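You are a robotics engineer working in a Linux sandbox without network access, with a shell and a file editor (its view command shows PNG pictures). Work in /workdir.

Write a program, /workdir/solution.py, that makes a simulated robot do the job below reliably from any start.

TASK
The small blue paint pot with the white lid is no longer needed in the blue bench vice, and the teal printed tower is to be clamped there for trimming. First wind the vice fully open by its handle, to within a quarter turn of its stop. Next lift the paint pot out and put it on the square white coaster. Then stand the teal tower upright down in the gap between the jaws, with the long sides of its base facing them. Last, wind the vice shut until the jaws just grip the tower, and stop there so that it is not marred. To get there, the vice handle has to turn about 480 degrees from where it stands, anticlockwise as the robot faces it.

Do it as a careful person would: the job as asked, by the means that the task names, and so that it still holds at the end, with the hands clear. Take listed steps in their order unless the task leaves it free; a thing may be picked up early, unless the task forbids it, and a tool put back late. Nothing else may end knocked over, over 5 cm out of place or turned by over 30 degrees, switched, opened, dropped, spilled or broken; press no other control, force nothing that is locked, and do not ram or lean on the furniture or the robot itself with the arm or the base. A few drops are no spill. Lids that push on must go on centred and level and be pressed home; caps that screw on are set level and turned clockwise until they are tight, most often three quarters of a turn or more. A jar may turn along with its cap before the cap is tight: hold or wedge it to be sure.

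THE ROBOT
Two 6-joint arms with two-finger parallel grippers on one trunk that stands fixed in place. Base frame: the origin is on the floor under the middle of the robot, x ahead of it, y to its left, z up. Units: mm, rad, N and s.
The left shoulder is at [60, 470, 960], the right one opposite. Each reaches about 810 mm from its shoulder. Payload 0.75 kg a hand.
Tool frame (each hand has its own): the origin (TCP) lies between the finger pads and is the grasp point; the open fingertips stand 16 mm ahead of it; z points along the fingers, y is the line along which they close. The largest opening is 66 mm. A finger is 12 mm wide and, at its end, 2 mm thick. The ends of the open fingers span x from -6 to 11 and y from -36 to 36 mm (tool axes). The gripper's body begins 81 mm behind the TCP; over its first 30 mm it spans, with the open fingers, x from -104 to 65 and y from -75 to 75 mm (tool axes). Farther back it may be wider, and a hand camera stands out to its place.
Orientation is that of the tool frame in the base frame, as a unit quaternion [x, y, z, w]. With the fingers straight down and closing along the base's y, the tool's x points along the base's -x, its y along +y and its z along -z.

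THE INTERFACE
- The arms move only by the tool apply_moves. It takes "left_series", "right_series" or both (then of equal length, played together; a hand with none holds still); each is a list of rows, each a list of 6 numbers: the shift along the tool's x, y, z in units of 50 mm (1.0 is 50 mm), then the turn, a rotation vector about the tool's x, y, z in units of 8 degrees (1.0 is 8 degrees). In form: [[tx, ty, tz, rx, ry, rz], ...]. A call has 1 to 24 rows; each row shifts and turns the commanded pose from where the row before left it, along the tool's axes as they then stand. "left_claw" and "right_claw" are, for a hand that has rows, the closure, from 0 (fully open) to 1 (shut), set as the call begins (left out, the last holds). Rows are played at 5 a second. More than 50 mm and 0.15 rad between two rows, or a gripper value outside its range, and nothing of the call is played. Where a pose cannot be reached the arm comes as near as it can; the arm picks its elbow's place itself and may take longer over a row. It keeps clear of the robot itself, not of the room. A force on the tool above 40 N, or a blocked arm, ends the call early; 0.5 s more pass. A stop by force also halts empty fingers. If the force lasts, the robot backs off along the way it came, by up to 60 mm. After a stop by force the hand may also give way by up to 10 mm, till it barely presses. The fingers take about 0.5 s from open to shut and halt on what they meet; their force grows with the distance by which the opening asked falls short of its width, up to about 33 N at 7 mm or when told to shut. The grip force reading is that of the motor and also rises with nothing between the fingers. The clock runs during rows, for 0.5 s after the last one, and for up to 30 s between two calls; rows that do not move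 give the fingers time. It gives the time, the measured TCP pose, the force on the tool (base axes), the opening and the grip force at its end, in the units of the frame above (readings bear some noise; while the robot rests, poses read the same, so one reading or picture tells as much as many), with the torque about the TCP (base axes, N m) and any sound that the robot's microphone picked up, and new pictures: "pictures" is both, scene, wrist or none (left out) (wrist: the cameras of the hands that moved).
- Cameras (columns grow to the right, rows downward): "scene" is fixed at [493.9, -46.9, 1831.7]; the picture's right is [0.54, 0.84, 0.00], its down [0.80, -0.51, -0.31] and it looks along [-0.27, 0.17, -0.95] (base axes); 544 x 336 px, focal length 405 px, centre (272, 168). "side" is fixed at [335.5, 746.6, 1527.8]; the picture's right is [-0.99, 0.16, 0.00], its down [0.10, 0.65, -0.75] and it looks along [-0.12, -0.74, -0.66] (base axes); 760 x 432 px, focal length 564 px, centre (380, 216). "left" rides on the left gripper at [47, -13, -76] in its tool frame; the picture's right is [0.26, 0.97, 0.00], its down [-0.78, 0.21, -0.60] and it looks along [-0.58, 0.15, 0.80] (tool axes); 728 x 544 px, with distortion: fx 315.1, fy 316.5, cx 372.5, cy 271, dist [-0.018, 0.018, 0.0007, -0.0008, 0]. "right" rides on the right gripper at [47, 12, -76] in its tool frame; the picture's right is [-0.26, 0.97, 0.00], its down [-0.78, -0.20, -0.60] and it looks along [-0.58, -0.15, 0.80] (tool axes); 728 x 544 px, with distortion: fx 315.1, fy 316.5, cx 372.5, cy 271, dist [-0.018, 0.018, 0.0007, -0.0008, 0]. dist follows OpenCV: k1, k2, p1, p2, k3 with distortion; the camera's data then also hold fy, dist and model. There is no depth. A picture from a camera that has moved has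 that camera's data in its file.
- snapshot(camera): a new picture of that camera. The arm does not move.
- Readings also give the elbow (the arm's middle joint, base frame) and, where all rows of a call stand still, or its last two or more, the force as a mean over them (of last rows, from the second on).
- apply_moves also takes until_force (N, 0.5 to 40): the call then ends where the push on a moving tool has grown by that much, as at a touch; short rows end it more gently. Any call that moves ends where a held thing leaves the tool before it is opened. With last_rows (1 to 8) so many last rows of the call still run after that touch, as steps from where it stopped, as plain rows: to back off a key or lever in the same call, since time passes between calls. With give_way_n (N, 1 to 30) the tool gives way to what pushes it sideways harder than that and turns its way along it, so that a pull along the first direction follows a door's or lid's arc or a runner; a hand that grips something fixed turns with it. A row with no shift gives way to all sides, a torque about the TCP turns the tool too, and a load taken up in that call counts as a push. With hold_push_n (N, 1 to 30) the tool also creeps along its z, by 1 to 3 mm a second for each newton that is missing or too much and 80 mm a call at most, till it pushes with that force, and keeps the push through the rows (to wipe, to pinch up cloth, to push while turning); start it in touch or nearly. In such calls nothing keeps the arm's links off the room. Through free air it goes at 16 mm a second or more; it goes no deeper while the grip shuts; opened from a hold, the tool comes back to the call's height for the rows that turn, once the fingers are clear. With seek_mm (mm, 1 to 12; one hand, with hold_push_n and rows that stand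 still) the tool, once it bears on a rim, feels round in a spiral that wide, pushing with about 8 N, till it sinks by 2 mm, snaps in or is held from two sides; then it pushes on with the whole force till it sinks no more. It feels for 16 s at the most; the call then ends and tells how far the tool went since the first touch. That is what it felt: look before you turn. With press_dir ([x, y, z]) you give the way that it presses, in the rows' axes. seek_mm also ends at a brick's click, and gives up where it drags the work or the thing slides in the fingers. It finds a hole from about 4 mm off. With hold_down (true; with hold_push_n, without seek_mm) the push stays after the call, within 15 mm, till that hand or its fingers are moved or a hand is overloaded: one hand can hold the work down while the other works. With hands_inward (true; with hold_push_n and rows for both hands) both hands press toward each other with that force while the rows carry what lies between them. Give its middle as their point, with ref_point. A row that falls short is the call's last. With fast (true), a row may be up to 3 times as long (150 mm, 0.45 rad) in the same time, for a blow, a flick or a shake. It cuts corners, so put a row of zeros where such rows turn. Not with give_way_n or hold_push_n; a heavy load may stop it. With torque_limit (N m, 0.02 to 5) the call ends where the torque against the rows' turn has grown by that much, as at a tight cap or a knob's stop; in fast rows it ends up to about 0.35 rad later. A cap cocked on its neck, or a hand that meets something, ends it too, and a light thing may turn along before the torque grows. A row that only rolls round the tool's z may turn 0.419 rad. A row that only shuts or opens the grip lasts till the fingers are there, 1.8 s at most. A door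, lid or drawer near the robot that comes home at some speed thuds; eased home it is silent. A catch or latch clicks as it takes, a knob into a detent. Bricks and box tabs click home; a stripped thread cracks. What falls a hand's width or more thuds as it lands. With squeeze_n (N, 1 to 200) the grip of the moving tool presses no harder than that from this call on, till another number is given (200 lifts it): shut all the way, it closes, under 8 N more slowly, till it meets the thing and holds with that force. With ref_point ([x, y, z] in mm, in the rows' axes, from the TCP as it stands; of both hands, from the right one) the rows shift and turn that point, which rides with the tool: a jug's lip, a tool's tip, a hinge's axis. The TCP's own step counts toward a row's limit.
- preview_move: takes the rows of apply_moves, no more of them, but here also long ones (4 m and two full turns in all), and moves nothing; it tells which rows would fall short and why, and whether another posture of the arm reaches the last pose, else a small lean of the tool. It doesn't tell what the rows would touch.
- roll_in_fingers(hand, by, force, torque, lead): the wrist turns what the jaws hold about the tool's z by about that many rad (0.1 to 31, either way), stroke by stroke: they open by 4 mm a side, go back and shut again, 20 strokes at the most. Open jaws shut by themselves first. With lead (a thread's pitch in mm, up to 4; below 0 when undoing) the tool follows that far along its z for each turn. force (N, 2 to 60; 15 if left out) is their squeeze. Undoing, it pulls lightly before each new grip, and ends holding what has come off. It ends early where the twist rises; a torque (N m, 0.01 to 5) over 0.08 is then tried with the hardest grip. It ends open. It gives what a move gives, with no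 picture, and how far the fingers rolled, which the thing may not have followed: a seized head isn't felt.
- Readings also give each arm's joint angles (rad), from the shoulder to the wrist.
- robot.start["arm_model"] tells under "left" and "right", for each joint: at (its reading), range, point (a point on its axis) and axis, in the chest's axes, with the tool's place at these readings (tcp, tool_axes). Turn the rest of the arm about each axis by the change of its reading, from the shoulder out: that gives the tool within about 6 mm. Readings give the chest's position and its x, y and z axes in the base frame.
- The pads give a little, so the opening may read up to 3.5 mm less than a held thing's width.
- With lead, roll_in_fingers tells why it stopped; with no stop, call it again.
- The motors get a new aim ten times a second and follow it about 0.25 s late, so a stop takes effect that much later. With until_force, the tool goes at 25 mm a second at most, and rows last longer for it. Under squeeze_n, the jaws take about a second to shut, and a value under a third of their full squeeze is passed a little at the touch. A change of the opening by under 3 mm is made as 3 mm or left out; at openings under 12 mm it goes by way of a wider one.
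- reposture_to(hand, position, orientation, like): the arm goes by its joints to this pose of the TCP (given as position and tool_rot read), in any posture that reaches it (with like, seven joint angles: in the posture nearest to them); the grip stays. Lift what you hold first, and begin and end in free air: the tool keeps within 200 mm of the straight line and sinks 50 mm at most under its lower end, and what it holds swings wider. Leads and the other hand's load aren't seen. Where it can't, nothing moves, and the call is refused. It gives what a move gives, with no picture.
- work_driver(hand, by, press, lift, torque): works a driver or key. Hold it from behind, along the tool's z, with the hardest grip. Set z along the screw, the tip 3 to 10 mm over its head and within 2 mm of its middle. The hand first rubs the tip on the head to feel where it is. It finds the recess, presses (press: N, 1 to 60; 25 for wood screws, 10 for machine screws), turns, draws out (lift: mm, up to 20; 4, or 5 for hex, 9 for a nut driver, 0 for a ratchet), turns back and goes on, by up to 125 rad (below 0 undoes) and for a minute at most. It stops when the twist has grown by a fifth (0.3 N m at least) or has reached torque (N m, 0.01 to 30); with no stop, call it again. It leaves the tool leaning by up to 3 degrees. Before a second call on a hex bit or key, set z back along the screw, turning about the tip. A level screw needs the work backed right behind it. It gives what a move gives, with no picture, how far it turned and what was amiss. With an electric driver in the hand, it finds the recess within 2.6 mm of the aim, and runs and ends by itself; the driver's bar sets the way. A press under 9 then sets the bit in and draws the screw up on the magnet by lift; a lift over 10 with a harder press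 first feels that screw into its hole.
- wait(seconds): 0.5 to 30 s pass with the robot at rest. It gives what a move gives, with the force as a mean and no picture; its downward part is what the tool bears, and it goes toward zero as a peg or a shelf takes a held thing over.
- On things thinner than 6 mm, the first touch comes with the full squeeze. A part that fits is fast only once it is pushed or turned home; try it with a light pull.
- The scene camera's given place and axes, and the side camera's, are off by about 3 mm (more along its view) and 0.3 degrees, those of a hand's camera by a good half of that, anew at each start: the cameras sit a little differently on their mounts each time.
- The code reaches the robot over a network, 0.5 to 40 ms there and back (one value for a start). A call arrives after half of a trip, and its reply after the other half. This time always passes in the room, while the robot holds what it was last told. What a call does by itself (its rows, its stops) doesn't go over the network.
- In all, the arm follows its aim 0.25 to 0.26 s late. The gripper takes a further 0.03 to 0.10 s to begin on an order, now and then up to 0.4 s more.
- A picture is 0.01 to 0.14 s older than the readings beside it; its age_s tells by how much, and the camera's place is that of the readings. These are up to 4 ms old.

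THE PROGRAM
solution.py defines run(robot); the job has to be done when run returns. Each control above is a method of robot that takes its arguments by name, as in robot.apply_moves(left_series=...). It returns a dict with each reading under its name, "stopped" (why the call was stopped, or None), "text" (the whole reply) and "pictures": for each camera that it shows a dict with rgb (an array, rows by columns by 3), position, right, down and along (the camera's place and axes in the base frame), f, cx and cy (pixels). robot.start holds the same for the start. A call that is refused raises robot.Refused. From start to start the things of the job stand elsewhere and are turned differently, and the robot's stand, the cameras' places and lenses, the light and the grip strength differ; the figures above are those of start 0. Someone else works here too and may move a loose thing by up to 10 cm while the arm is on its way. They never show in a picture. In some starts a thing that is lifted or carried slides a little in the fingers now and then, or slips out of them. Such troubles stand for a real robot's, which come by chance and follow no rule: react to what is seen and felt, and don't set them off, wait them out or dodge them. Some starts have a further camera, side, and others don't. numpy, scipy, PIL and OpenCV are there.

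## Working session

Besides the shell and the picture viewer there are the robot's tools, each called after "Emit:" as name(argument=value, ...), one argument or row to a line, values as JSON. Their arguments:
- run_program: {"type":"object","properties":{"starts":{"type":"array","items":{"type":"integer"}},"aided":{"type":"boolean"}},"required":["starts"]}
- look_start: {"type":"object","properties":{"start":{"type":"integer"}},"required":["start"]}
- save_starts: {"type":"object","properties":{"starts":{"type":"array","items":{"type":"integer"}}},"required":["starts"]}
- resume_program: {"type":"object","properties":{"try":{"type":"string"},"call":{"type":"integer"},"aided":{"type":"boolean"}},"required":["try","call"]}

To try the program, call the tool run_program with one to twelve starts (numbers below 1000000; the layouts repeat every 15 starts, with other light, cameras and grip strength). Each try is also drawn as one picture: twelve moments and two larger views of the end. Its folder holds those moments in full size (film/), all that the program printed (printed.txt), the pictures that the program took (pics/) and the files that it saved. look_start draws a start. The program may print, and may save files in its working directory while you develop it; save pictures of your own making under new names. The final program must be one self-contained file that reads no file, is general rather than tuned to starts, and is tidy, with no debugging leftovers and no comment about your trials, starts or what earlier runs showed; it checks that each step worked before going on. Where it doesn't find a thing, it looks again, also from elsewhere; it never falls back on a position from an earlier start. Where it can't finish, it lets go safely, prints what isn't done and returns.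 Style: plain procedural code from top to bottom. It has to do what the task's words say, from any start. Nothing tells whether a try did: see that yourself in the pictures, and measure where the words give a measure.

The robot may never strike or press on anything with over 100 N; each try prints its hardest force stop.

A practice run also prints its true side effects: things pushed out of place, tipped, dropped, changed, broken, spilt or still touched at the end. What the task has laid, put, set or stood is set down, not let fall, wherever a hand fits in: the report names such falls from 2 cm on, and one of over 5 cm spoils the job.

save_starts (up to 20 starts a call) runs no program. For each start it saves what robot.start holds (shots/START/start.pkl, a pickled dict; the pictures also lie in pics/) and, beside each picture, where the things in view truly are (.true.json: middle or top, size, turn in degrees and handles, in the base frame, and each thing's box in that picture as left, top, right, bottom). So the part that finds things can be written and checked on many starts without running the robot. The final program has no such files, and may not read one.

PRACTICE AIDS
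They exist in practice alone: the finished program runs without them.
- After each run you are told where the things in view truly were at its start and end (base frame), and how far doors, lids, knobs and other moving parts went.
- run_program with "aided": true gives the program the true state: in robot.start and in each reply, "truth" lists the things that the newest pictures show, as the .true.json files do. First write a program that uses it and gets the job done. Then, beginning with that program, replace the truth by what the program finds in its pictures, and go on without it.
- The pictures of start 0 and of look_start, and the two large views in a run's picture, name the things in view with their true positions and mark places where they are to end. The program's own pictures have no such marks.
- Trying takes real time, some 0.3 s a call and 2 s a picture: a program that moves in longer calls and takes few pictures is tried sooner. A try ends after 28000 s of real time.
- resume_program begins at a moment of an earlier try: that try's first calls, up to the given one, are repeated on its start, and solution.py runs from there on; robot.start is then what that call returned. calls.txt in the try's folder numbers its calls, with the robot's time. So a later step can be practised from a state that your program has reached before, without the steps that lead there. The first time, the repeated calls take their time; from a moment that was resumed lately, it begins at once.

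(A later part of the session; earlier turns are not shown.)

Emit:
run_program(
  starts=[212,213,214,223,224,227,228,229,238,239,1045,1046],
)

```text
start 212: the program ran to its end; ended at 391 s after 196 calls; force stops 0; side effects: none; picture: runs/026_start212/film.png
truly, at the start (base frame, mm): vice handle middle [368.0, -74.0, 907.0], turned to 480.0 degrees (shut 0.0, open 2400.0); settled paint pot middle [490.0, -75.0, 994.0], turned -179.0 degrees; blank coaster middle [530.0, 110.0, 863.0], turned 180.0 degrees; stringy test tower middle [530.0, -290.0, 899.0], turned -90.0 degrees; vice jaw middle [469.0, -80.0, 928.0], slid to 8.0 (shut 0.0, open 40.0); rough wood offcut middle [530.0, 350.0, 877.0], turned 180.0 degrees; marked wood block middle [500.0, 610.0, 874.0], turned -84.0 degrees; marked wood block middle [500.0, 720.0, 874.0], turned -90.0 degrees; polishing tumbler power switch middle [648.0, -435.0, 910.0], turned to -0.0 degrees (shut 0.0, open 44.0); sanding disc middle [806.0, 400.0, 990.0], turned to -0.0 degrees (shut 0.0, open 360.0)
truly, at the end (base frame, mm): vice handle middle [388.0, -79.0, 931.0], turned to 1705.7 degrees (shut 0.0, open 2400.0); settled paint pot middle [531.0, 109.0, 897.0], turned -178.0 degrees; blank coaster middle [530.0, 110.0, 863.0], turned 180.0 degrees; stringy test tower middle [489.0, -79.0, 967.0], turned -90.0 degrees; bench vice jaw gap top [475.0, -80.0, 928.0], turned -90.0 degrees; tarnished brass gear middle [500.0, -480.0, 867.0], turned 180.0 degrees; rough wood offcut middle [530.0, 350.0, 877.0], turned 180.0 degrees; marked wood block middle [500.0, 610.0, 874.0], turned -84.0 degrees
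truly, parts that move: vice handle turns from 0 (shut) to 2400 (open) degrees: 480 at the start, 24.2 to 1705.7 on the way, 1705.7 at the end; vice jaw slides from 0 (shut) to 40 (open) mm: 8 at the start, 0.4 to 28.4 on the way, 28.4 at the end; polishing tumbler power switch turns from 0 (shut) to 44 (open) degrees: -0 at the start, -0 to -0 on the way, -0 at the end; sanding disc turns from 0 (shut) to 360 (open) degrees: -0 at the start, -0 to -0 on the way, -0 at the end; drill bench second drawer slides from 0 (shut) to 340 (open) mm: 0 at the start, 0 to 0 on the way, 0 at the end; polishing tumbler timer dial turns from 0 (shut) to 120 (open) degrees: 0 at the start, 0 to 0 on the way, 0 at the end; drill bench third drawer slides from 0 (shut) to 340 (open) mm: 0 at the start, 0 to 0 on the way, 0 at the end; disc sander power switch turns from 0 (shut) to 44 (open) degrees: -0 at the start, -0 to -0 on the way, -0 at the end
Done.

start 213: the program ran to its end; ended at 363 s after 195 calls; force stops 0; side effects: none; picture: runs/026_start213/film.png
truly, at the start (base frame, mm): vice handle middle [318.0, -73.0, 907.0], turned to 480.0 degrees (shut 0.0, open 2400.0); settled paint pot middle [440.0, -75.0, 994.0], turned -179.0 degrees; blank coaster middle [480.0, 110.0, 863.0], turned -180.0 degrees; stringy test tower middle [480.0, -290.0, 899.0], turned -90.0 degrees; bench vice jaw gap top [425.0, -80.0, 928.0], turned -90.0 degrees; vice jaw middle [419.0, -80.0, 928.0], slid to 8.0 (shut 0.0, open 40.0); tarnished brass gear middle [450.0, -480.0, 867.0], turned -180.0 degrees; rough wood offcut middle [480.0, 350.0, 877.0], turned -180.0 degrees; pencil middle [640.0, 140.0, 864.0], turned -50.0 degrees; polishing tumbler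 power switch middle [598.0, -435.0, 910.0], turned to -0.0 degrees (shut 0.0, open 44.0)
truly, at the end (base frame, mm): vice handle middle [338.0, -79.0, 931.0], turned to 1706.1 degrees (shut 0.0, open 2400.0); settled paint pot middle [485.0, 109.0, 897.0], turned -163.0 degrees; blank coaster middle [480.0, 110.0, 863.0], turned -180.0 degrees; stringy test tower middle [439.0, -79.0, 967.0], turned -90.0 degrees; bench vice jaw gap top [425.0, -80.0, 928.0], turned -90.0 degrees; tarnished brass gear middle [450.0, -480.0, 867.0], turned -180.0 degrees; rough wood offcut middle [480.0, 350.0, 877.0], turned -180.0 degrees; marked wood block middle [450.0, 610.0, 874.0], turned -84.0 degrees; sanding block middle [440.0, -660.0, 875.0], turned -180.0 degrees; polishing tumbler power switch middle [598.0, -435.0, 910.0], turned to -0.0 degrees (shut 0.0, open 44.0); vice jaw middle [439.0, -80.0, 928.0], slid to 28.4 (shut 0.0, open 40.0)
truly, parts that move: vice handle turns from 0 (shut) to 2400 (open) degrees: 480 at the start, 29.3 to 1706.1 on the way, 1706.1 at the end; vice jaw slides from 0 (shut) to 40 (open) mm: 8 at the start, 0.5 to 28.4 on the way, 28.4 at the end; polishing tumbler power switch turns from 0 (shut) to 44 (open) degrees: -0 at the start, -0 to -0 on the way, -0 at the end; polishing tumbler timer dial turns from 0 (shut) to 120 (open) degrees: 0 at the start, 0 to 0 on the way, 0 at the end; drill bench second drawer slides from 0 (shut) to 340 (open) mm: 0 at the start, 0 to 0 on the way, 0 at the end; drill bench third drawer slides from 0 (shut) to 340 (open) mm: 0 at the start, 0 to 0 on the way, 0 at the end; sanding disc turns from 0 (shut) to 360 (open) degrees: -0 at the start, -0 to -0 on the way, -0 at the end; disc sander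 power switch turns from 0 (shut) to 44 (open) degrees: -0 at the start, -0 to -0 on the way, -0 at the end
Done.

start 214: the program ran to its end; ended at 373 s after 183 calls; force stops 0; side effects: none; picture: runs/026_start214/film.png
truly, at the start (base frame, mm): vice handle middle [368.0, 26.0, 907.0], turned to 480.0 degrees (shut 0.0, open 2400.0); settled paint pot middle [490.0, 25.0, 994.0], turned -179.0 degrees; blank coaster middle [530.0, 210.0, 863.0], turned 180.0 degrees; stringy test tower middle [530.0, -190.0, 899.0], turned -90.0 degrees; bench vice jaw gap top [475.0, 20.0, 928.0], turned -90.0 degrees; vice jaw middle [469.0, 20.0, 928.0], slid to 8.0 (shut 0.0, open 40.0); tarnished brass gear middle [500.0, -380.0, 867.0], turned 180.0 degrees
truly, at the end (base frame, mm): vice handle middle [388.0, 21.0, 931.0], turned to 1705.8 degrees (shut 0.0, open 2400.0); settled paint pot middle [531.0, 208.0, 897.0], turned -180.0 degrees; blank coaster middle [530.0, 210.0, 863.0], turned -180.0 degrees; stringy test tower middle [489.0, 20.0, 967.0], turned -90.0 degrees; bench vice jaw gap top [475.0, 20.0, 928.0], turned -90.0 degrees; tarnished brass gear middle [500.0, -380.0, 867.0], turned 180.0 degrees; rough wood offcut middle [530.0, 450.0, 877.0], turned 180.0 degrees; sanding block middle [490.0, -560.0, 875.0], turned 180.0 degrees
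truly, parts that move: vice handle turns from 0 (shut) to 2400 (open) degrees: 480 at the start, 28 to 1705.8 on the way, 1705.8 at the end; vice jaw slides from 0 (shut) to 40 (open) mm: 8 at the start, 0.5 to 28.4 on the way, 28.4 at the end; polishing tumbler power switch turns from 0 (shut) to 44 (open) degrees: -0 at the start, -0 to -0 on the way, -0 at the end; polishing tumbler timer dial turns from 0 (shut) to 120 (open) degrees: 0 at the start, 0 to 0 on the way, 0 at the end; drill bench second drawer slides from 0 (shut) to 340 (open) mm: 0 at the start, 0 to 0 on the way, 0 at the end; drill bench third drawer slides from 0 (shut) to 340 (open) mm: 0 at the start, 0 to 0 on the way, 0 at the end; sanding disc turns from 0 (shut) to 360 (open) degrees: -0 at the start, -0 to -0 on the way, -0 at the end; polishing tumbler lid turns from 0 (shut) to 100 (open) degrees: -0 at the start, -0 to -0 on the way, -0 at the end
Done.

start 223: the program ran to its end; ended at 382 s after 200 calls; force stops 0; side effects: none; picture: runs/026_start223/film.png
truly, at the start (base frame, mm): vice handle middle [368.0, -24.0, 907.0], turned to 480.0 degrees (shut 0.0, open 2400.0); settled paint pot middle [490.0, -25.0, 994.0], turned -179.0 degrees; blank coaster middle [530.0, 160.0, 863.0], turned 180.0 degrees; stringy test tower middle [530.0, -240.0, 899.0], turned -90.0 degrees; vice jaw middle [469.0, -30.0, 928.0], slid to 8.0 (shut 0.0, open 40.0)
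truly, at the end (base frame, mm): vice handle middle [388.0, -29.0, 931.0], turned to 1706.0 degrees (shut 0.0, open 2400.0); settled paint pot middle [533.0, 158.0, 897.0], turned -133.0 degrees; blank coaster middle [530.0, 160.0, 863.0], turned 180.0 degrees; stringy test tower middle [489.0, -30.0, 967.0], turned -90.0 degrees; bench vice jaw gap top [475.0, -30.0, 928.0], turned -90.0 degrees; tarnished brass gear middle [500.0, -430.0, 867.0], turned 180.0 degrees; rough wood offcut middle [530.0, 400.0, 877.0], turned 180.0 degrees; sanding block middle [490.0, -610.0, 875.0], turned 180.0 degrees
truly, parts that move: vice handle turns from 0 (shut) to 2400 (open) degrees: 480 at the start, 20.6 to 1706 on the way, 1706 at the end; vice jaw slides from 0 (shut) to 40 (open) mm: 8 at the start, 0.3 to 28.4 on the way, 28.4 at the end; drill bench second drawer slides from 0 (shut) to 340 (open) mm: 0 at the start, 0 to 0 on the way, 0 at the end; polishing tumbler power switch turns from 0 (shut) to 44 (open) degrees: -0 at the start, -0 to -0 on the way, -0 at the end; polishing tumbler timer dial turns from 0 (shut) to 120 (open) degrees: 0 at the start, 0 to 0 on the way, 0 at the end; drill bench third drawer slides from 0 (shut) to 340 (open) mm: 0 at the start, 0 to 0 on the way, 0 at the end; sanding disc turns from 0 (shut) to 360 (open) degrees: -0 at the start, -0 to -0 on the way, -0 at the end; disc sander power switch turns from 0 (shut) to 44 (open) degrees: -0 at the start, -0 to -0 on the way, -0 at the end
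Done.

start 224: the program ran to its end; ended at 456 s after 231 calls; force stops 0; side effects: none; picture: runs/026_start224/film.png
truly, at the start (base frame, mm): vice handle middle [318.0, -23.0, 907.0], turned to 480.0 degrees (shut 0.0, open 2400.0); settled paint pot middle [440.0, -25.0, 994.0], turned -179.0 degrees; blank coaster middle [480.0, 160.0, 863.0], turned -180.0 degrees; stringy test tower middle [480.0, -240.0, 899.0], turned -90.0 degrees; bench vice jaw gap top [425.0, -30.0, 928.0], turned -90.0 degrees; vice jaw middle [419.0, -30.0, 928.0], slid to 8.0 (shut 0.0, open 40.0); tarnished brass gear middle [450.0, -430.0, 867.0], turned -180.0 degrees; polishing tumbler power switch middle [598.0, -385.0, 910.0], turned to -0.0 degrees (shut 0.0, open 44.0); extrusion offcut middle [650.0, -100.0, 870.0], turned -180.0 degrees; rough wood offcut middle [480.0, 400.0, 877.0], turned -180.0 degrees; polishing tumbler timer dial middle [605.0, -438.0, 911.0], turned to 0.0 degrees (shut 0.0, open 120.0); wall hook middle [659.0, -230.0, 868.0], turned -106.0 degrees
truly, at the end (base frame, mm): vice handle middle [338.0, -29.0, 931.0], turned to 1706.1 degrees (shut 0.0, open 2400.0); settled paint pot middle [479.0, 157.0, 897.0], turned -177.0 degrees; blank coaster middle [480.0, 160.0, 863.0], turned 180.0 degrees; stringy test tower middle [439.0, -28.0, 967.0], turned -90.0 degrees; bench vice jaw gap top [425.0, -30.0, 928.0], turned -90.0 degrees; tarnished brass gear middle [450.0, -430.0, 867.0], turned -180.0 degrees; rough wood offcut middle [480.0, 400.0, 877.0], turned -180.0 degrees; sanding block middle [440.0, -610.0, 875.0], turned -180.0 degrees; marked wood block middle [450.0, 660.0, 874.0], turned -84.0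 degrees; polishing tumbler power switch middle [598.0, -385.0, 910.0], turned to -0.0 degrees (shut 0.0, open 44.0); polishing tumbler timer dial middle [605.0, -438.0, 911.0], turned to 0.0 degrees (shut 0.0, open 120.0)
truly, parts that move: vice handle turns from 0 (shut) to 2400 (open) degrees: 480 at the start, 20.8 to 1706.1 on the way, 1706.1 at the end; vice jaw slides from 0 (shut) to 40 (open) mm: 8 at the start, 0.3 to 28.4 on the way, 28.4 at the end; polishing tumbler power switch turns from 0 (shut) to 44 (open) degrees: -0 at the start, -0 to -0 on the way, -0 at the end; polishing tumbler timer dial turns from 0 (shut) to 120 (open) degrees: 0 at the start, 0 to 0 on the way, 0 at the end; drill bench second drawer slides from 0 (shut) to 340 (open) mm: 0 at the start, 0 to 0 on the way, 0 at the end; drill bench third drawer slides from 0 (shut) to 340 (open) mm: 0 at the start, 0 to 0 on the way, 0 at the end; sanding disc turns from 0 (shut) to 360 (open) degrees: -0 at the start, -0 to -0 on the way, -0 at the end; disc sander power switch turns from 0 (shut) to 44 (open) degrees: -0 at the start, -0 to -0 on the way, -0 at the end
Done.

start 227: the program ran to its end; ended at 431 s after 217 calls; force stops 0; side effects: none; picture: runs/026_start227/film.png
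truly, at the start (base frame, mm): vice handle middle [368.0, -73.0, 907.0], turned to 480.0 degrees (shut 0.0, open 2400.0); settled paint pot middle [490.0, -75.0, 994.0], turned -179.0 degrees; blank coaster middle [530.0, 110.0, 863.0], turned -180.0 degrees; stringy test tower middle [530.0, -290.0, 899.0], turned -90.0 degrees; bench vice jaw gap top [475.0, -80.0, 928.0], turned -90.0 degrees; vice jaw middle [469.0, -80.0, 928.0], slid to 8.0 (shut 0.0, open 40.0); rough wood offcut middle [530.0, 350.0, 877.0], turned -180.0 degrees; tarnished brass gear middle [500.0, -480.0, 867.0], turned -180.0 degrees
truly, at the end (base frame, mm): vice handle middle [388.0, -79.0, 931.0], turned to 1706.2 degrees (shut 0.0, open 2400.0); settled paint pot middle [530.0, 112.0, 897.0], turned -163.0 degrees; blank coaster middle [530.0, 110.0, 863.0], turned -180.0 degrees; stringy test tower middle [489.0, -80.0, 967.0], turned -90.0 degrees; bench vice jaw gap top [475.0, -80.0, 928.0], turned -90.0 degrees; tarnished brass gear middle [500.0, -480.0, 867.0], turned -180.0 degrees; rough wood offcut middle [530.0, 350.0, 877.0], turned -180.0 degrees; marked wood block middle [500.0, 610.0, 874.0], turned -84.0 degrees
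truly, parts that move: vice handle turns from 0 (shut) to 2400 (open) degrees: 480 at the start, 23.2 to 1706.2 on the way, 1706.2 at the end; vice jaw slides from 0 (shut) to 40 (open) mm: 8 at the start, 0.4 to 28.4 on the way, 28.4 at the end; drill bench second drawer slides from 0 (shut) to 340 (open) mm: 0 at the start, 0 to 0 on the way, 0 at the end; polishing tumbler power switch turns from 0 (shut) to 44 (open) degrees: -0 at the start, -0 to -0 on the way, -0 at the end; polishing tumbler timer dial turns from 0 (shut) to 120 (open) degrees: 0 at the start, 0 to 0 on the way, 0 at the end; drill bench third drawer slides from 0 (shut) to 340 (open) mm: 0 at the start, 0 to 0 on the way, 0 at the end; sanding disc turns from 0 (shut) to 360 (open) degrees: -0 at the start, -0 to -0 on the way, -0 at the end; disc sander power switch turns from 0 (shut) to 44 (open) degrees: -0 at the start, -0 to -0 on the way, -0 at the end
Done.

start 228: the program ran to its end; ended at 343 s after 175 calls; force stops 0; side effects: none; picture: runs/026_start228/film.png
truly, at the start (base frame, mm): vice handle middle [318.0, -74.0, 907.0], turned to 480.0 degrees (shut 0.0, open 2400.0); settled paint pot middle [440.0, -75.0, 994.0], turned -179.0 degrees; blank coaster middle [480.0, 110.0, 863.0], turned 180.0 degrees; stringy test tower middle [480.0, -290.0, 899.0], turned -90.0 degrees; bench vice jaw gap top [425.0, -80.0, 928.0], turned -90.0 degrees; vice jaw middle [419.0, -80.0, 928.0], slid to 8.0 (shut 0.0, open 40.0); rough wood offcut middle [480.0, 350.0, 877.0], turned 180.0 degrees; marked wood block middle [450.0, 610.0, 874.0], turned -84.0 degrees; marked wood block middle [450.0, 720.0, 874.0], turned -90.0 degrees; sanding disc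 middle [756.0, 400.0, 990.0], turned to -0.0 degrees (shut 0.0, open 360.0); tarnished brass gear middle [450.0, -480.0, 867.0], turned 180.0 degrees; extrusion offcut middle [650.0, -150.0, 870.0], turned 180.0 degrees; polishing tumbler power switch middle [598.0, -435.0, 910.0], turned to -0.0 degrees (shut 0.0, open 44.0)
truly, at the end (base frame, mm): vice handle middle [338.0, -79.0, 931.0], turned to 1705.8 degrees (shut 0.0, open 2400.0); settled paint pot middle [480.0, 109.0, 897.0], turned -178.0 degrees; blank coaster middle [480.0, 110.0, 863.0], turned 180.0 degrees; stringy test tower middle [439.0, -79.0, 967.0], turned -90.0 degrees; bench vice jaw gap top [425.0, -80.0, 928.0], turned -90.0 degrees; tarnished brass gear middle [450.0, -480.0, 867.0], turned 180.0 degrees; rough wood offcut middle [480.0, 350.0, 877.0], turned 180.0 degrees; sanding block middle [440.0, -660.0, 875.0], turned 180.0 degrees; polishing tumbler power switch middle [598.0, -435.0, 910.0], turned to -0.0 degrees (shut 0.0, open 44.0)
truly, parts that move: vice handle turns from 0 (shut) to 2400 (open) degrees: 480 at the start, 24.5 to 1705.8 on the way, 1705.8 at the end; vice jaw slides from 0 (shut) to 40 (open) mm: 8 at the start, 0.4 to 28.4 on the way, 28.4 at the end; sanding disc turns from 0 (shut) to 360 (open) degrees: -0 at the start, -0 to -0 on the way, -0 at the end; polishing tumbler power switch turns from 0 (shut) to 44 (open) degrees: -0 at the start, -0 to -0 on the way, -0 at the end; polishing tumbler timer dial turns from 0 (shut) to 120 (open) degrees: 0 at the start, 0 to 0 on the way, 0 at the end; drill bench second drawer slides from 0 (shut) to 340 (open) mm: 0 at the start, 0 to 0 on the way, 0 at the end; drill bench third drawer slides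 from 0 (shut) to 340 (open) mm: 0 at the start, 0 to 0 on the way, 0 at the end; disc sander power switch turns from 0 (shut) to 44 (open) degrees: -0 at the start, -0 to -0 on the way, -0 at the end
Done.

start 229: the program ran to its end; ended at 348 s after 186 calls; force stops 0; side effects: none; picture: runs/026_start229/film.png
truly, at the start (base frame, mm): vice handle middle [368.0, 26.0, 907.0], turned to 480.0 degrees (shut 0.0, open 2400.0); settled paint pot middle [490.0, 25.0, 994.0], turned -179.0 degrees; blank coaster middle [530.0, 210.0, 863.0], turned 180.0 degrees; stringy test tower middle [530.0, -190.0, 899.0], turned -90.0 degrees; bench vice jaw gap top [475.0, 20.0, 928.0], turned -90.0 degrees; vice jaw middle [469.0, 20.0, 928.0], slid to 8.0 (shut 0.0, open 40.0); tarnished brass gear middle [500.0, -380.0, 867.0], turned 180.0 degrees
truly, at the end (base frame, mm): vice handle middle [388.0, 21.0, 931.0], turned to 1705.7 degrees (shut 0.0, open 2400.0); settled paint pot middle [529.0, 209.0, 897.0], turned -151.0 degrees; blank coaster middle [530.0, 210.0, 863.0], turned 180.0 degrees; stringy test tower middle [489.0, 19.0, 967.0], turned -90.0 degrees; bench vice jaw gap top [475.0, 20.0, 928.0], turned -90.0 degrees; tarnished brass gear middle [500.0, -380.0, 867.0], turned 180.0 degrees; rough wood offcut middle [530.0, 450.0, 877.0], turned 180.0 degrees; sanding block middle [490.0, -560.0, 875.0], turned 180.0 degrees
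truly, parts that move: vice handle turns from 0 (shut) to 2400 (open) degrees: 480 at the start, 24.9 to 1705.7 on the way, 1705.7 at the end; vice jaw slides from 0 (shut) to 40 (open) mm: 8 at the start, 0.4 to 28.4 on the way, 28.4 at the end; polishing tumbler power switch turns from 0 (shut) to 44 (open) degrees: -0 at the start, -0 to -0 on the way, -0 at the end; polishing tumbler timer dial turns from 0 (shut) to 120 (open) degrees: 0 at the start, 0 to 0 on the way, 0 at the end; drill bench second drawer slides from 0 (shut) to 340 (open) mm: 0 at the start, 0 to 0 on the way, 0 at the end; drill bench third drawer slides from 0 (shut) to 340 (open) mm: 0 at the start, 0 to 0 on the way, 0 at the end; sanding disc turns from 0 (shut) to 360 (open) degrees: -0 at the start, -0 to -0 on the way, -0 at the end; disc sander power switch turns from 0 (shut) to 44 (open) degrees: -0 at the start, -0 to -0 on the way, -0 at the end
Done.

start 238: the program ran to its end; ended at 398 s after 206 calls; force stops 0; side effects: none; picture: runs/026_start238/film.png
truly, at the start (base frame, mm): vice handle middle [368.0, -23.0, 907.0], turned to 480.0 degrees (shut 0.0, open 2400.0); settled paint pot middle [490.0, -25.0, 994.0], turned -179.0 degrees; blank coaster middle [530.0, 160.0, 863.0], turned -180.0 degrees; stringy test tower middle [530.0, -240.0, 899.0], turned -90.0 degrees; vice jaw middle [469.0, -30.0, 928.0], slid to 8.0 (shut 0.0, open 40.0); tarnished brass gear middle [500.0, -430.0, 867.0], turned -180.0 degrees; polishing tumbler power switch middle [648.0, -385.0, 910.0], turned to -0.0 degrees (shut 0.0, open 44.0)
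truly, at the end (base frame, mm): vice handle middle [388.0, -29.0, 931.0], turned to 1705.8 degrees (shut 0.0, open 2400.0); settled paint pot middle [530.0, 159.0, 897.0], turned -118.0 degrees; blank coaster middle [530.0, 160.0, 863.0], turned -180.0 degrees; stringy test tower middle [489.0, -30.0, 967.0], turned -90.0 degrees; bench vice jaw gap top [475.0, -30.0, 928.0], turned -90.0 degrees; tarnished brass gear middle [500.0, -430.0, 867.0], turned -180.0 degrees; rough wood offcut middle [530.0, 400.0, 877.0], turned -180.0 degrees; sanding block middle [490.0, -610.0, 875.0], turned -180.0 degrees
truly, parts that move: vice handle turns from 0 (shut) to 2400 (open) degrees: 480 at the start, 24.7 to 1705.8 on the way, 1705.8 at the end; vice jaw slides from 0 (shut) to 40 (open) mm: 8 at the start, 0.4 to 28.4 on the way, 28.4 at the end; polishing tumbler power switch turns from 0 (shut) to 44 (open) degrees: -0 at the start, -0 to -0 on the way, -0 at the end; drill bench second drawer slides from 0 (shut) to 340 (open) mm: 0 at the start, 0 to 0 on the way, 0 at the end; polishing tumbler timer dial turns from 0 (shut) to 120 (open) degrees: 0 at the start, 0 to 0 on the way, 0 at the end; drill bench third drawer slides from 0 (shut) to 340 (open) mm: 0 at the start, 0 to 0 on the way, 0 at the end; sanding disc turns from 0 (shut) to 360 (open) degrees: -0 at the start, -0 to -0 on the way, -0 at the end; disc sander power switch turns from 0 (shut) to 44 (open) degrees: -0 at the start, -0 to -0 on the way, -0 at the end
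Done.

start 239: the program ran to its end; ended at 353 s after 190 calls; force stops 0; side effects: none; picture: runs/026_start239/film.png
truly, at the start (base frame, mm): vice handle middle [318.0, -23.0, 907.0], turned to 480.0 degrees (shut 0.0, open 2400.0); settled paint pot middle [440.0, -25.0, 994.0], turned -179.0 degrees; blank coaster middle [480.0, 160.0, 863.0], turned -180.0 degrees; stringy test tower middle [480.0, -240.0, 899.0], turned -90.0 degrees; vice jaw middle [419.0, -30.0, 928.0], slid to 8.0 (shut 0.0, open 40.0); tarnished brass gear middle [450.0, -430.0, 867.0], turned -180.0 degrees; polishing tumbler power switch middle [598.0, -385.0, 910.0], turned to -0.0 degrees (shut 0.0, open 44.0); extrusion offcut middle [650.0, -100.0, 870.0], turned -180.0 degrees; wall hook middle [659.0, -230.0, 868.0], turned -106.0 degrees; rough wood offcut middle [480.0, 400.0, 877.0], turned -180.0 degrees; polishing tumbler timer dial middle [605.0, -438.0, 911.0], turned to 0.0 degrees (shut 0.0, open 120.0)
truly, at the end (base frame, mm): vice handle middle [338.0, -29.0, 931.0], turned to 1706.4 degrees (shut 0.0, open 2400.0); settled paint pot middle [481.0, 162.0, 897.0], turned -146.0 degrees; blank coaster middle [480.0, 160.0, 863.0], turned -180.0 degrees; stringy test tower middle [439.0, -30.0, 967.0], turned -90.0 degrees; bench vice jaw gap top [425.0, -30.0, 928.0], turned -90.0 degrees; tarnished brass gear middle [450.0, -430.0, 867.0], turned -180.0 degrees; rough wood offcut middle [480.0, 400.0, 877.0], turned -180.0 degrees; sanding block middle [440.0, -610.0, 875.0], turned -180.0 degrees; polishing tumbler power switch middle [598.0, -385.0, 910.0], turned to -0.0 degrees (shut 0.0, open 44.0); polishing tumbler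 timer dial middle [605.0, -438.0, 911.0], turned to 0.0 degrees (shut 0.0, open 120.0)
truly, parts that move: vice handle turns from 0 (shut) to 2400 (open) degrees: 480 at the start, 22 to 1706.4 on the way, 1706.4 at the end; vice jaw slides from 0 (shut) to 40 (open) mm: 8 at the start, 0.4 to 28.4 on the way, 28.4 at the end; polishing tumbler power switch turns from 0 (shut) to 44 (open) degrees: -0 at the start, -0 to -0 on the way, -0 at the end; polishing tumbler timer dial turns from 0 (shut) to 120 (open) degrees: 0 at the start, 0 to 0 on the way, 0 at the end; drill bench second drawer slides from 0 (shut) to 340 (open) mm: 0 at the start, 0 to 0 on the way, 0 at the end; drill bench third drawer slides from 0 (shut) to 340 (open) mm: 0 at the start, 0 to 0 on the way, 0 at the end; sanding disc turns from 0 (shut) to 360 (open) degrees: -0 at the start, -0 to -0 on the way, -0 at the end; disc sander power switch turns from 0 (shut) to 44 (open) degrees: -0 at the start, -0 to -0 on the way, -0 at the end
Done.

start 1045: the program ran to its end; ended at 330 s after 171 calls; force stops 0; side effects: none; picture: runs/026_start1045/film.png
truly, at the start (base frame, mm): vice handle middle [268.0, 26.0, 907.0], turned to 480.0 degrees (shut 0.0, open 2400.0); settled paint pot middle [390.0, 25.0, 994.0], turned -179.0 degrees; blank coaster middle [430.0, 210.0, 863.0], turned 180.0 degrees; stringy test tower middle [430.0, -190.0, 899.0], turned -90.0 degrees; bench vice jaw gap top [375.0, 20.0, 928.0], turned -90.0 degrees; vice jaw middle [369.0, 20.0, 928.0], slid to 8.0 (shut 0.0, open 40.0); tarnished brass gear middle [400.0, -380.0, 867.0], turned 180.0 degrees; extrusion offcut middle [600.0, -50.0, 870.0], turned 180.0 degrees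; polishing tumbler power switch middle [548.0, -335.0, 910.0], turned to -0.0 degrees (shut 0.0, open 44.0); wall hook middle [608.0, -180.0, 868.0], turned -106.0 degrees; pencil middle [590.0, 240.0, 864.0], turned -50.0 degrees; rough wood offcut middle [430.0, 450.0, 877.0], turned 180.0 degrees
truly, at the end (base frame, mm): vice handle middle [288.0, 21.0, 931.0], turned to 1705.9 degrees (shut 0.0, open 2400.0); settled paint pot middle [430.0, 205.0, 897.0], turned -166.0 degrees; blank coaster middle [430.0, 210.0, 863.0], turned 180.0 degrees; stringy test tower middle [389.0, 20.0, 967.0], turned -90.0 degrees; bench vice jaw gap top [375.0, 20.0, 928.0], turned -90.0 degrees; tarnished brass gear middle [400.0, -380.0, 867.0], turned 180.0 degrees; rough wood offcut middle [430.0, 450.0, 877.0], turned 180.0 degrees; sanding block middle [390.0, -560.0, 875.0], turned 180.0 degrees; polishing tumbler timer dial middle [555.0, -388.0, 911.0], turned to 0.0 degrees (shut 0.0, open 120.0); polishing tumbler power switch middle [548.0, -335.0, 910.0], turned to -0.0 degrees (shut 0.0, open 44.0); unpainted vase middle [430.0, -680.0, 925.0], turned 180.0 degrees; polishing tumbler start button middle [559.0, -509.0, 907.0], slid to -0.0 (shut 0.0, open 4.0)
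truly, parts that move: vice handle turns from 0 (shut) to 2400 (open) degrees: 480 at the start, 28.3 to 1705.9 on the way, 1705.9 at the end; vice jaw slides from 0 (shut) to 40 (open) mm: 8 at the start, 0.5 to 28.4 on the way, 28.4 at the end; polishing tumbler power switch turns from 0 (shut) to 44 (open) degrees: -0 at the start, -0 to -0 on the way, -0 at the end; polishing tumbler timer dial turns from 0 (shut) to 120 (open) degrees: 0 at the start, 0 to 0 on the way, 0 at the end; polishing tumbler start button slides from 0 (shut) to 4 (open) mm: -0 at the start, -0 to -0 on the way, -0 at the end; drill bench third drawer slides from 0 (shut) to 340 (open) mm: 0 at the start, 0 to 0 on the way, 0 at the end; drill bench second drawer slides from 0 (shut) to 340 (open) mm: 0 at the start, 0 to 0 on the way, 0 at the end; sanding disc turns from 0 (shut) to 360 (open) degrees: -0 at the start, -0 to -0 on the way, -0 at the end
Done.

start 1046: the program ran to its end; ended at 334 s after 174 calls; force stops 0; side effects: none; picture: runs/026_start1046/film.png
truly, at the start (base frame, mm): vice handle middle [218.0, 77.0, 907.0], turned to 480.0 degrees (shut 0.0, open 2400.0); settled paint pot middle [340.0, 75.0, 994.0], turned -179.0 degrees; blank coaster middle [380.0, 260.0, 863.0], turned 180.0 degrees; stringy test tower middle [380.0, -140.0, 899.0], turned -90.0 degrees; bench vice jaw gap top [325.0, 70.0, 928.0], turned -90.0 degrees; vice jaw middle [319.0, 70.0, 928.0], slid to 8.0 (shut 0.0, open 40.0); extrusion offcut middle [550.0, 0.0, 870.0], turned 180.0 degrees; pencil middle [540.0, 290.0, 864.0], turned -50.0 degrees; polishing tumbler power switch middle [498.0, -285.0, 910.0], turned to -0.0 degrees (shut 0.0, open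 44.0); wall hook middle [559.0, -130.0, 868.0], turned -106.0 degrees; tarnished brass gear middle [350.0, -330.0, 867.0], turned 180.0 degrees; rough wood offcut middle [380.0, 500.0, 877.0], turned 180.0 degrees; polishing tumbler timer dial middle [505.0, -338.0, 911.0], turned to 0.0 degrees (shut 0.0, open 120.0)
truly, at the end (base frame, mm): vice handle middle [238.0, 71.0, 931.0], turned to 1705.9 degrees (shut 0.0, open 2400.0); settled paint pot middle [379.0, 260.0, 897.0], turned -177.0 degrees; blank coaster middle [380.0, 260.0, 863.0], turned 180.0 degrees; stringy test tower middle [339.0, 72.0, 967.0], turned -90.0 degrees; bench vice jaw gap top [325.0, 70.0, 928.0], turned -90.0 degrees; sanding block middle [340.0, -510.0, 875.0], turned 180.0 degrees; tarnished brass gear middle [350.0, -330.0, 867.0], turned 180.0 degrees; rough wood offcut middle [380.0, 500.0, 877.0], turned 180.0 degrees; unpainted vase middle [380.0, -630.0, 925.0], turned 180.0 degrees; polishing tumbler timer dial middle [505.0, -338.0, 911.0], turned to 0.0 degrees (shut 0.0, open 120.0); polishing tumbler start button middle [509.0, -459.0, 907.0], slid to -0.0 (shut 0.0, open 4.0); polishing tumbler power switch middle [498.0, -285.0, 910.0], turned to -0.0 degrees (shut 0.0, open 44.0); vice jaw middle [339.0, 70.0, 928.0], slid to 28.4 (shut 0.0, open 40.0); polishing tumbler lid middle [636.0, -370.0, 1006.0], turned to -0.0 degrees (shut 0.0, open 100.0); pencil middle [540.0, 290.0, 864.0], turned -50.0 degrees; duct tape middle [540.0, -580.0, 884.0], turned 180.0 degrees
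truly, parts that move: vice handle turns from 0 (shut) to 2400 (open) degrees: 480 at the start, 27.9 to 1705.9 on the way, 1705.9 at the end; vice jaw slides from 0 (shut) to 40 (open) mm: 8 at the start, 0.5 to 28.4 on the way, 28.4 at the end; polishing tumbler power switch turns from 0 (shut) to 44 (open) degrees: -0 at the start, -0 to -0 on the way, -0 at the end; polishing tumbler timer dial turns from 0 (shut) to 120 (open) degrees: 0 at the start, 0 to 0 on the way, 0 at the end; polishing tumbler lid turns from 0 (shut) to 100 (open) degrees: -0 at the start, -0 to -0 on the way, -0 at the end; drill bench third drawer slides from 0 (shut) to 340 (open) mm: 0 at the start, 0 to 0 on the way, 0 at the end; polishing tumbler start button slides from 0 (shut) to 4 (open) mm: -0 at the start, -0 to -0 on the way, -0 at the end; drill bench second drawer slides from 0 (shut) to 340 (open) mm: 0 at the start, 0 to 0 on the way, 0 at the end
Done.
```

```bash
cd /workdir && ls runs/026_start224 runs/026_start224/film; python3 - <<'E'
import glob,cv2,numpy as np
ims=[]
for d in sorted(glob.glob('runs/026_*')):
    f=[p for p in sorted(glob.glob(d+'/pics/*.png')) if p.endswith(('left.png','right.png'))]
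    row=[]
    for p in (f[-3],f[-1]):
        im=cv2.imread(p)[60:420,170:570];im=cv2.resize(im,(250,225),interpolation=cv2.INTER_AREA);row.append(im)
    im=np.hstack(row);cv2.putText(im,d[9:],(4,16),0,.55,(0,255,255),2);ims.append(im)
cv2.imwrite('v/m.png',np.vstack([np.hstack(ims[i:i+3]) for i in range(0,12,3)]))
E
```

```text
runs/026_start224:
calls.txt
film
film.png
pics
printed.txt
solution.py

runs/026_start224/film:
00_0s.png
01_28s.png
02_47s.png
03_70s.png
04_93s.png
05_137s.png
06_173s.png
07_204s.png
08_257s.png
09_320s.png
10_376s.png
11_456s.png
```

View /workdir/v/m.png

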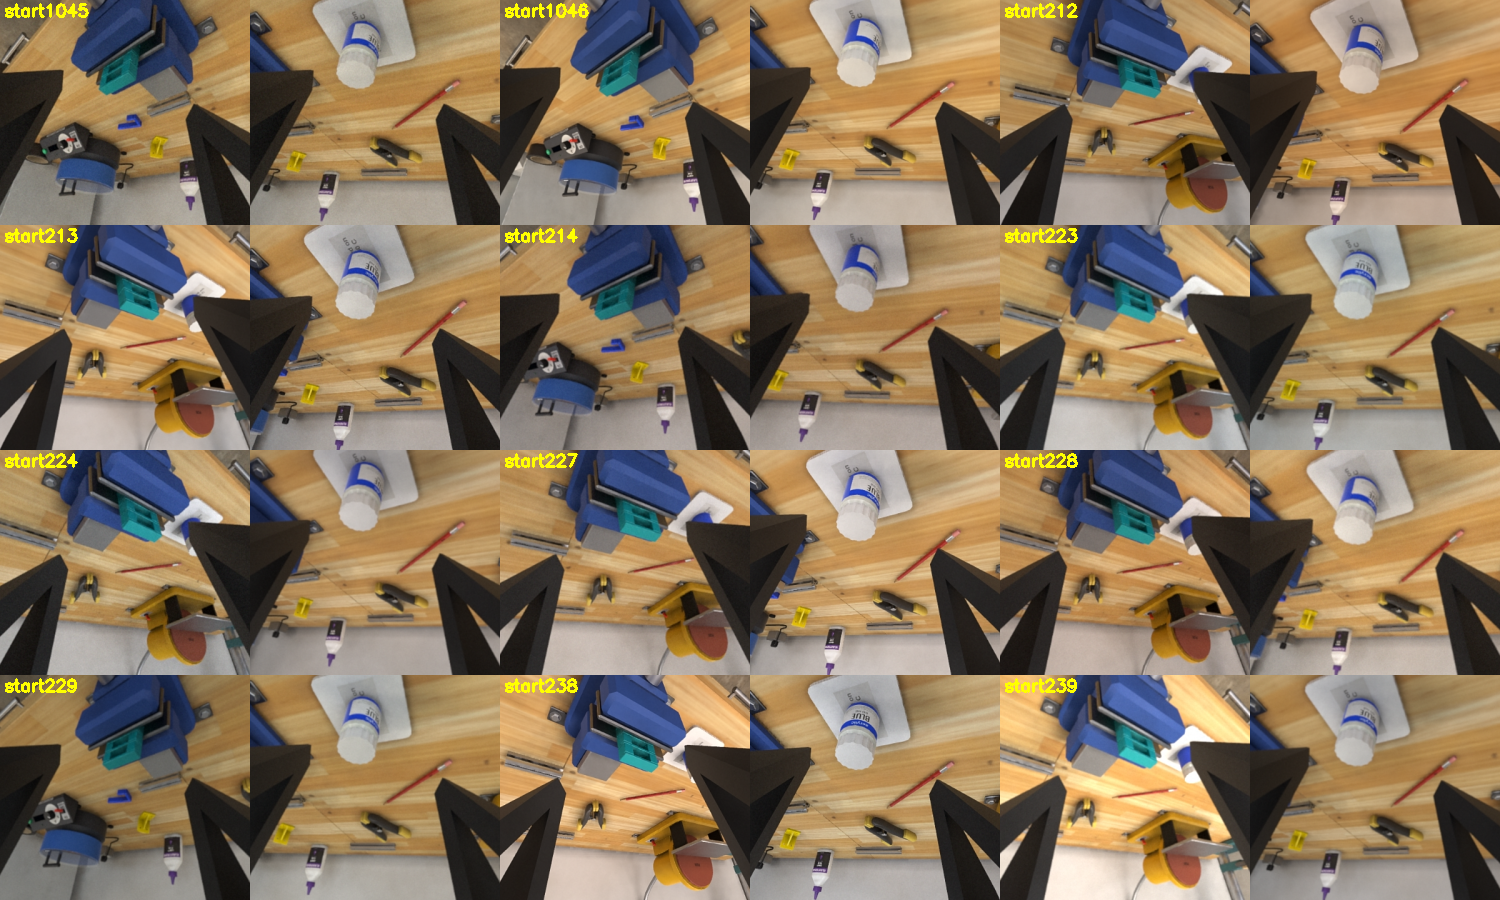

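View /workdir/runs/026_start224/film.png

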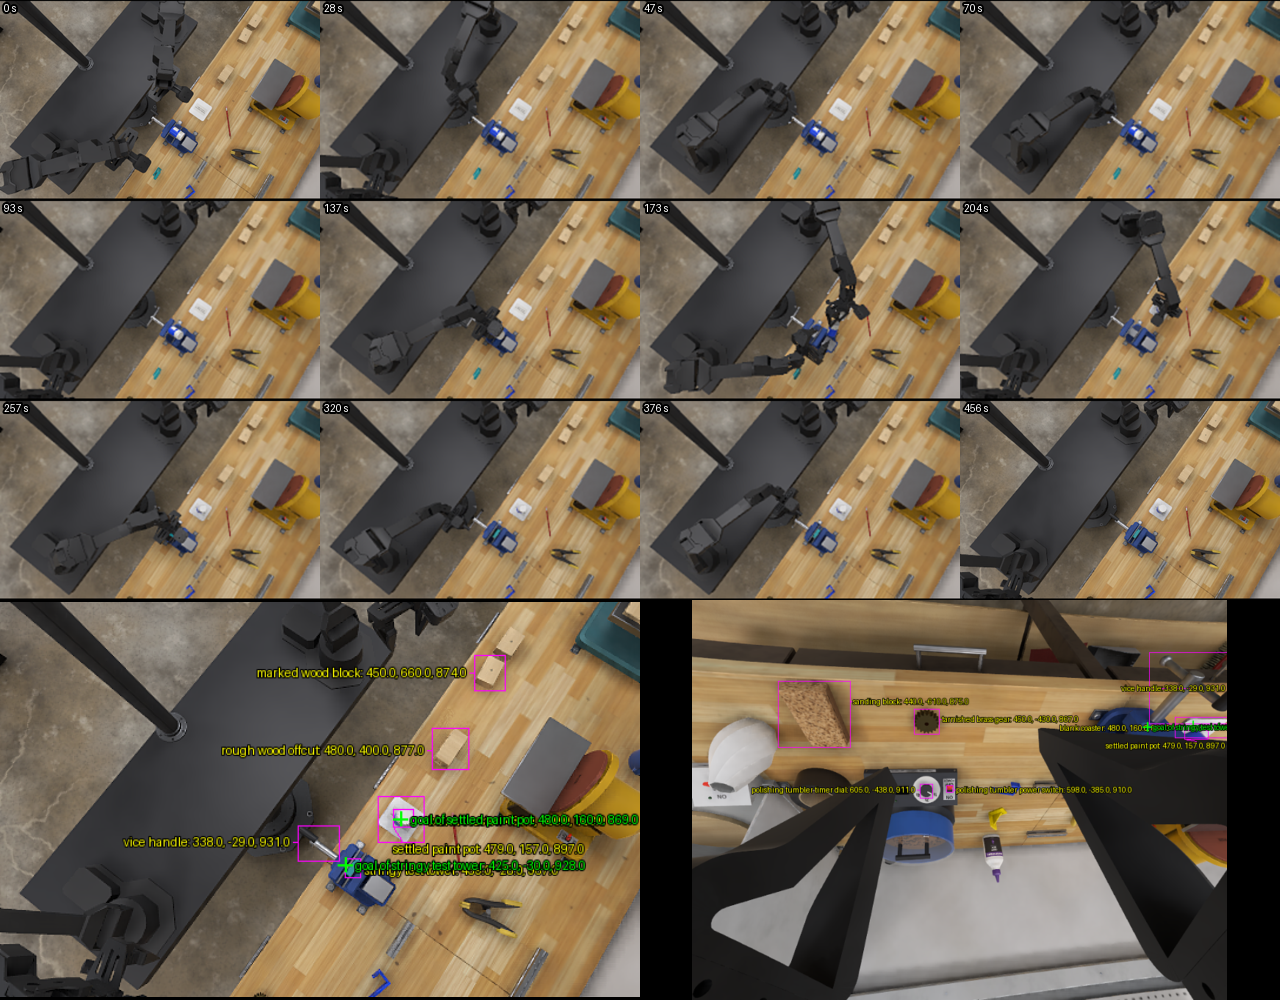

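```bash
cd /workdir && cmp solution.py bak/final_a.py && for d in runs/026_*; do python3 - $d <<'E'
import sys,glob,os
d=sys.argv[1];T={int(l.split()[0]):float(l.split()[1]) for l in open(d+'/calls.txt') if l[:1].isdigit()}
P=[os.path.basename(p)[:-4].split('_') for p in sorted(glob.glob(d+'/pics/*.png'))]
print(d[9:],len(P),' '.join('%d%s'%(T.get(int(n),0),c[0]) for n,c in P if int(n)>0)[-175:])
E
done
```

```text
start1045 39 6s 24s 30r 39r 46l 51l 57l 63l 108l 119l 121l 123l 128l 137l 150l 152s 153s 167l 168s 171s 185l 189l 196r 198r 201r 220r 240r 254r 269l 275l 279l 0l 0l 0l 0l
start1046 37 6s 23s 29r 38r 46l 51l 54l 59l 117l 125l 128l 132l 136l 152l 165l 166s 168s 172l 188l 190l 195r 198r 201r 220r 234r 246r 266l 269l 273l 0l 0l 0l 0l
start212 39 4s 4s 24l 30l 42r 46r 50r 54r 127r 130l 137r 151r 157r 176r 187r 190l 192l 217l 238l 247l 257l 258l 266r 272r 277r 285r 302r 311r 325r 329r 334r 0r 0r 0l 0l
start213 39 6s 21s 27l 36l 45r 49r 52r 54r 119r 123l 135r 139r 140r 156r 163r 165s 169s 190r 191s 194s 219l 224l 227r 232r 234r 246r 264r 276r 297r 300r 304r 0r 0r 0l 0l
start214 39 5s 20s 26r 34r 43l 46l 53l 58l 112l 118l 130l 140r 144r 165r 169r 172l 177l 196l 221l 228l 239l 243l 256r 263r 265r 271r 278r 285r 305l 310l 314l 0l 0l 0l 0l
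start223 39 6s 21s 26l 34l 42r 46r 52r 56r 116r 120l 134r 143r 146r 162r 171r 177l 181l 204l 213l 218l 234l 236l 243r 245r 249r 265r 283r 297r 321r 324r 328r 0r 0r 0l 0l
start224 47  51r 52r 130r 145l 155r 160r 161r 173r 185r 188l 193l 216l 230l 235l 254l 256l 266r 271r 274r 286r 295r 300r 314r 320r 324r 415r 419r 420r 422r 437r 443r 451r 453r 0r 0r 0l 0l
start227 43  23s 29l 37l 47r 51r 54r 61r 133r 140l 155r 161r 164r 188r 192r 199l 201l 211l 229l 246l 264l 268l 272r 280r 285r 291r 301r 314r 332r 337r 341r 410r 416r 424r 426r 0r 0r 0l 0l
start228 39 4s 4s 29l 38l 47r 51r 54r 61r 116r 123l 133r 136r 138r 149r 174r 176s 177s 186r 187s 189s 208l 211l 215r 217r 226r 234r 249r 252r 277r 281r 284r 0r 0r 0l 0l
start229 39 5s 25s 31r 40r 47l 52l 55l 58l 122l 126l 129l 138l 140l 152l 168l 169s 170s 177l 178s 184s 209l 211l 216r 218r 224r 236r 245r 258r 284l 289l 293l 0l 0l 0l 0l
start238 39 5s 22s 28l 36l 44r 48r 51r 53r 126r 130l 145r 154r 157r 178r 184r 190l 192l 213l 224l 238l 254l 256l 262r 263r 265r 278r 292r 309r 332r 335r 341r 0r 0r 0l 0l
start239 39 5s 23s 29l 37l 45r 49r 52r 53r 117r 122l 129r 139l 142l 155l 174l 175s 176s 183l 187s 188s 210l 213l 219r 221r 222r 237r 256r 271r 287r 293r 297r 0r 0r 0l 0l
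```

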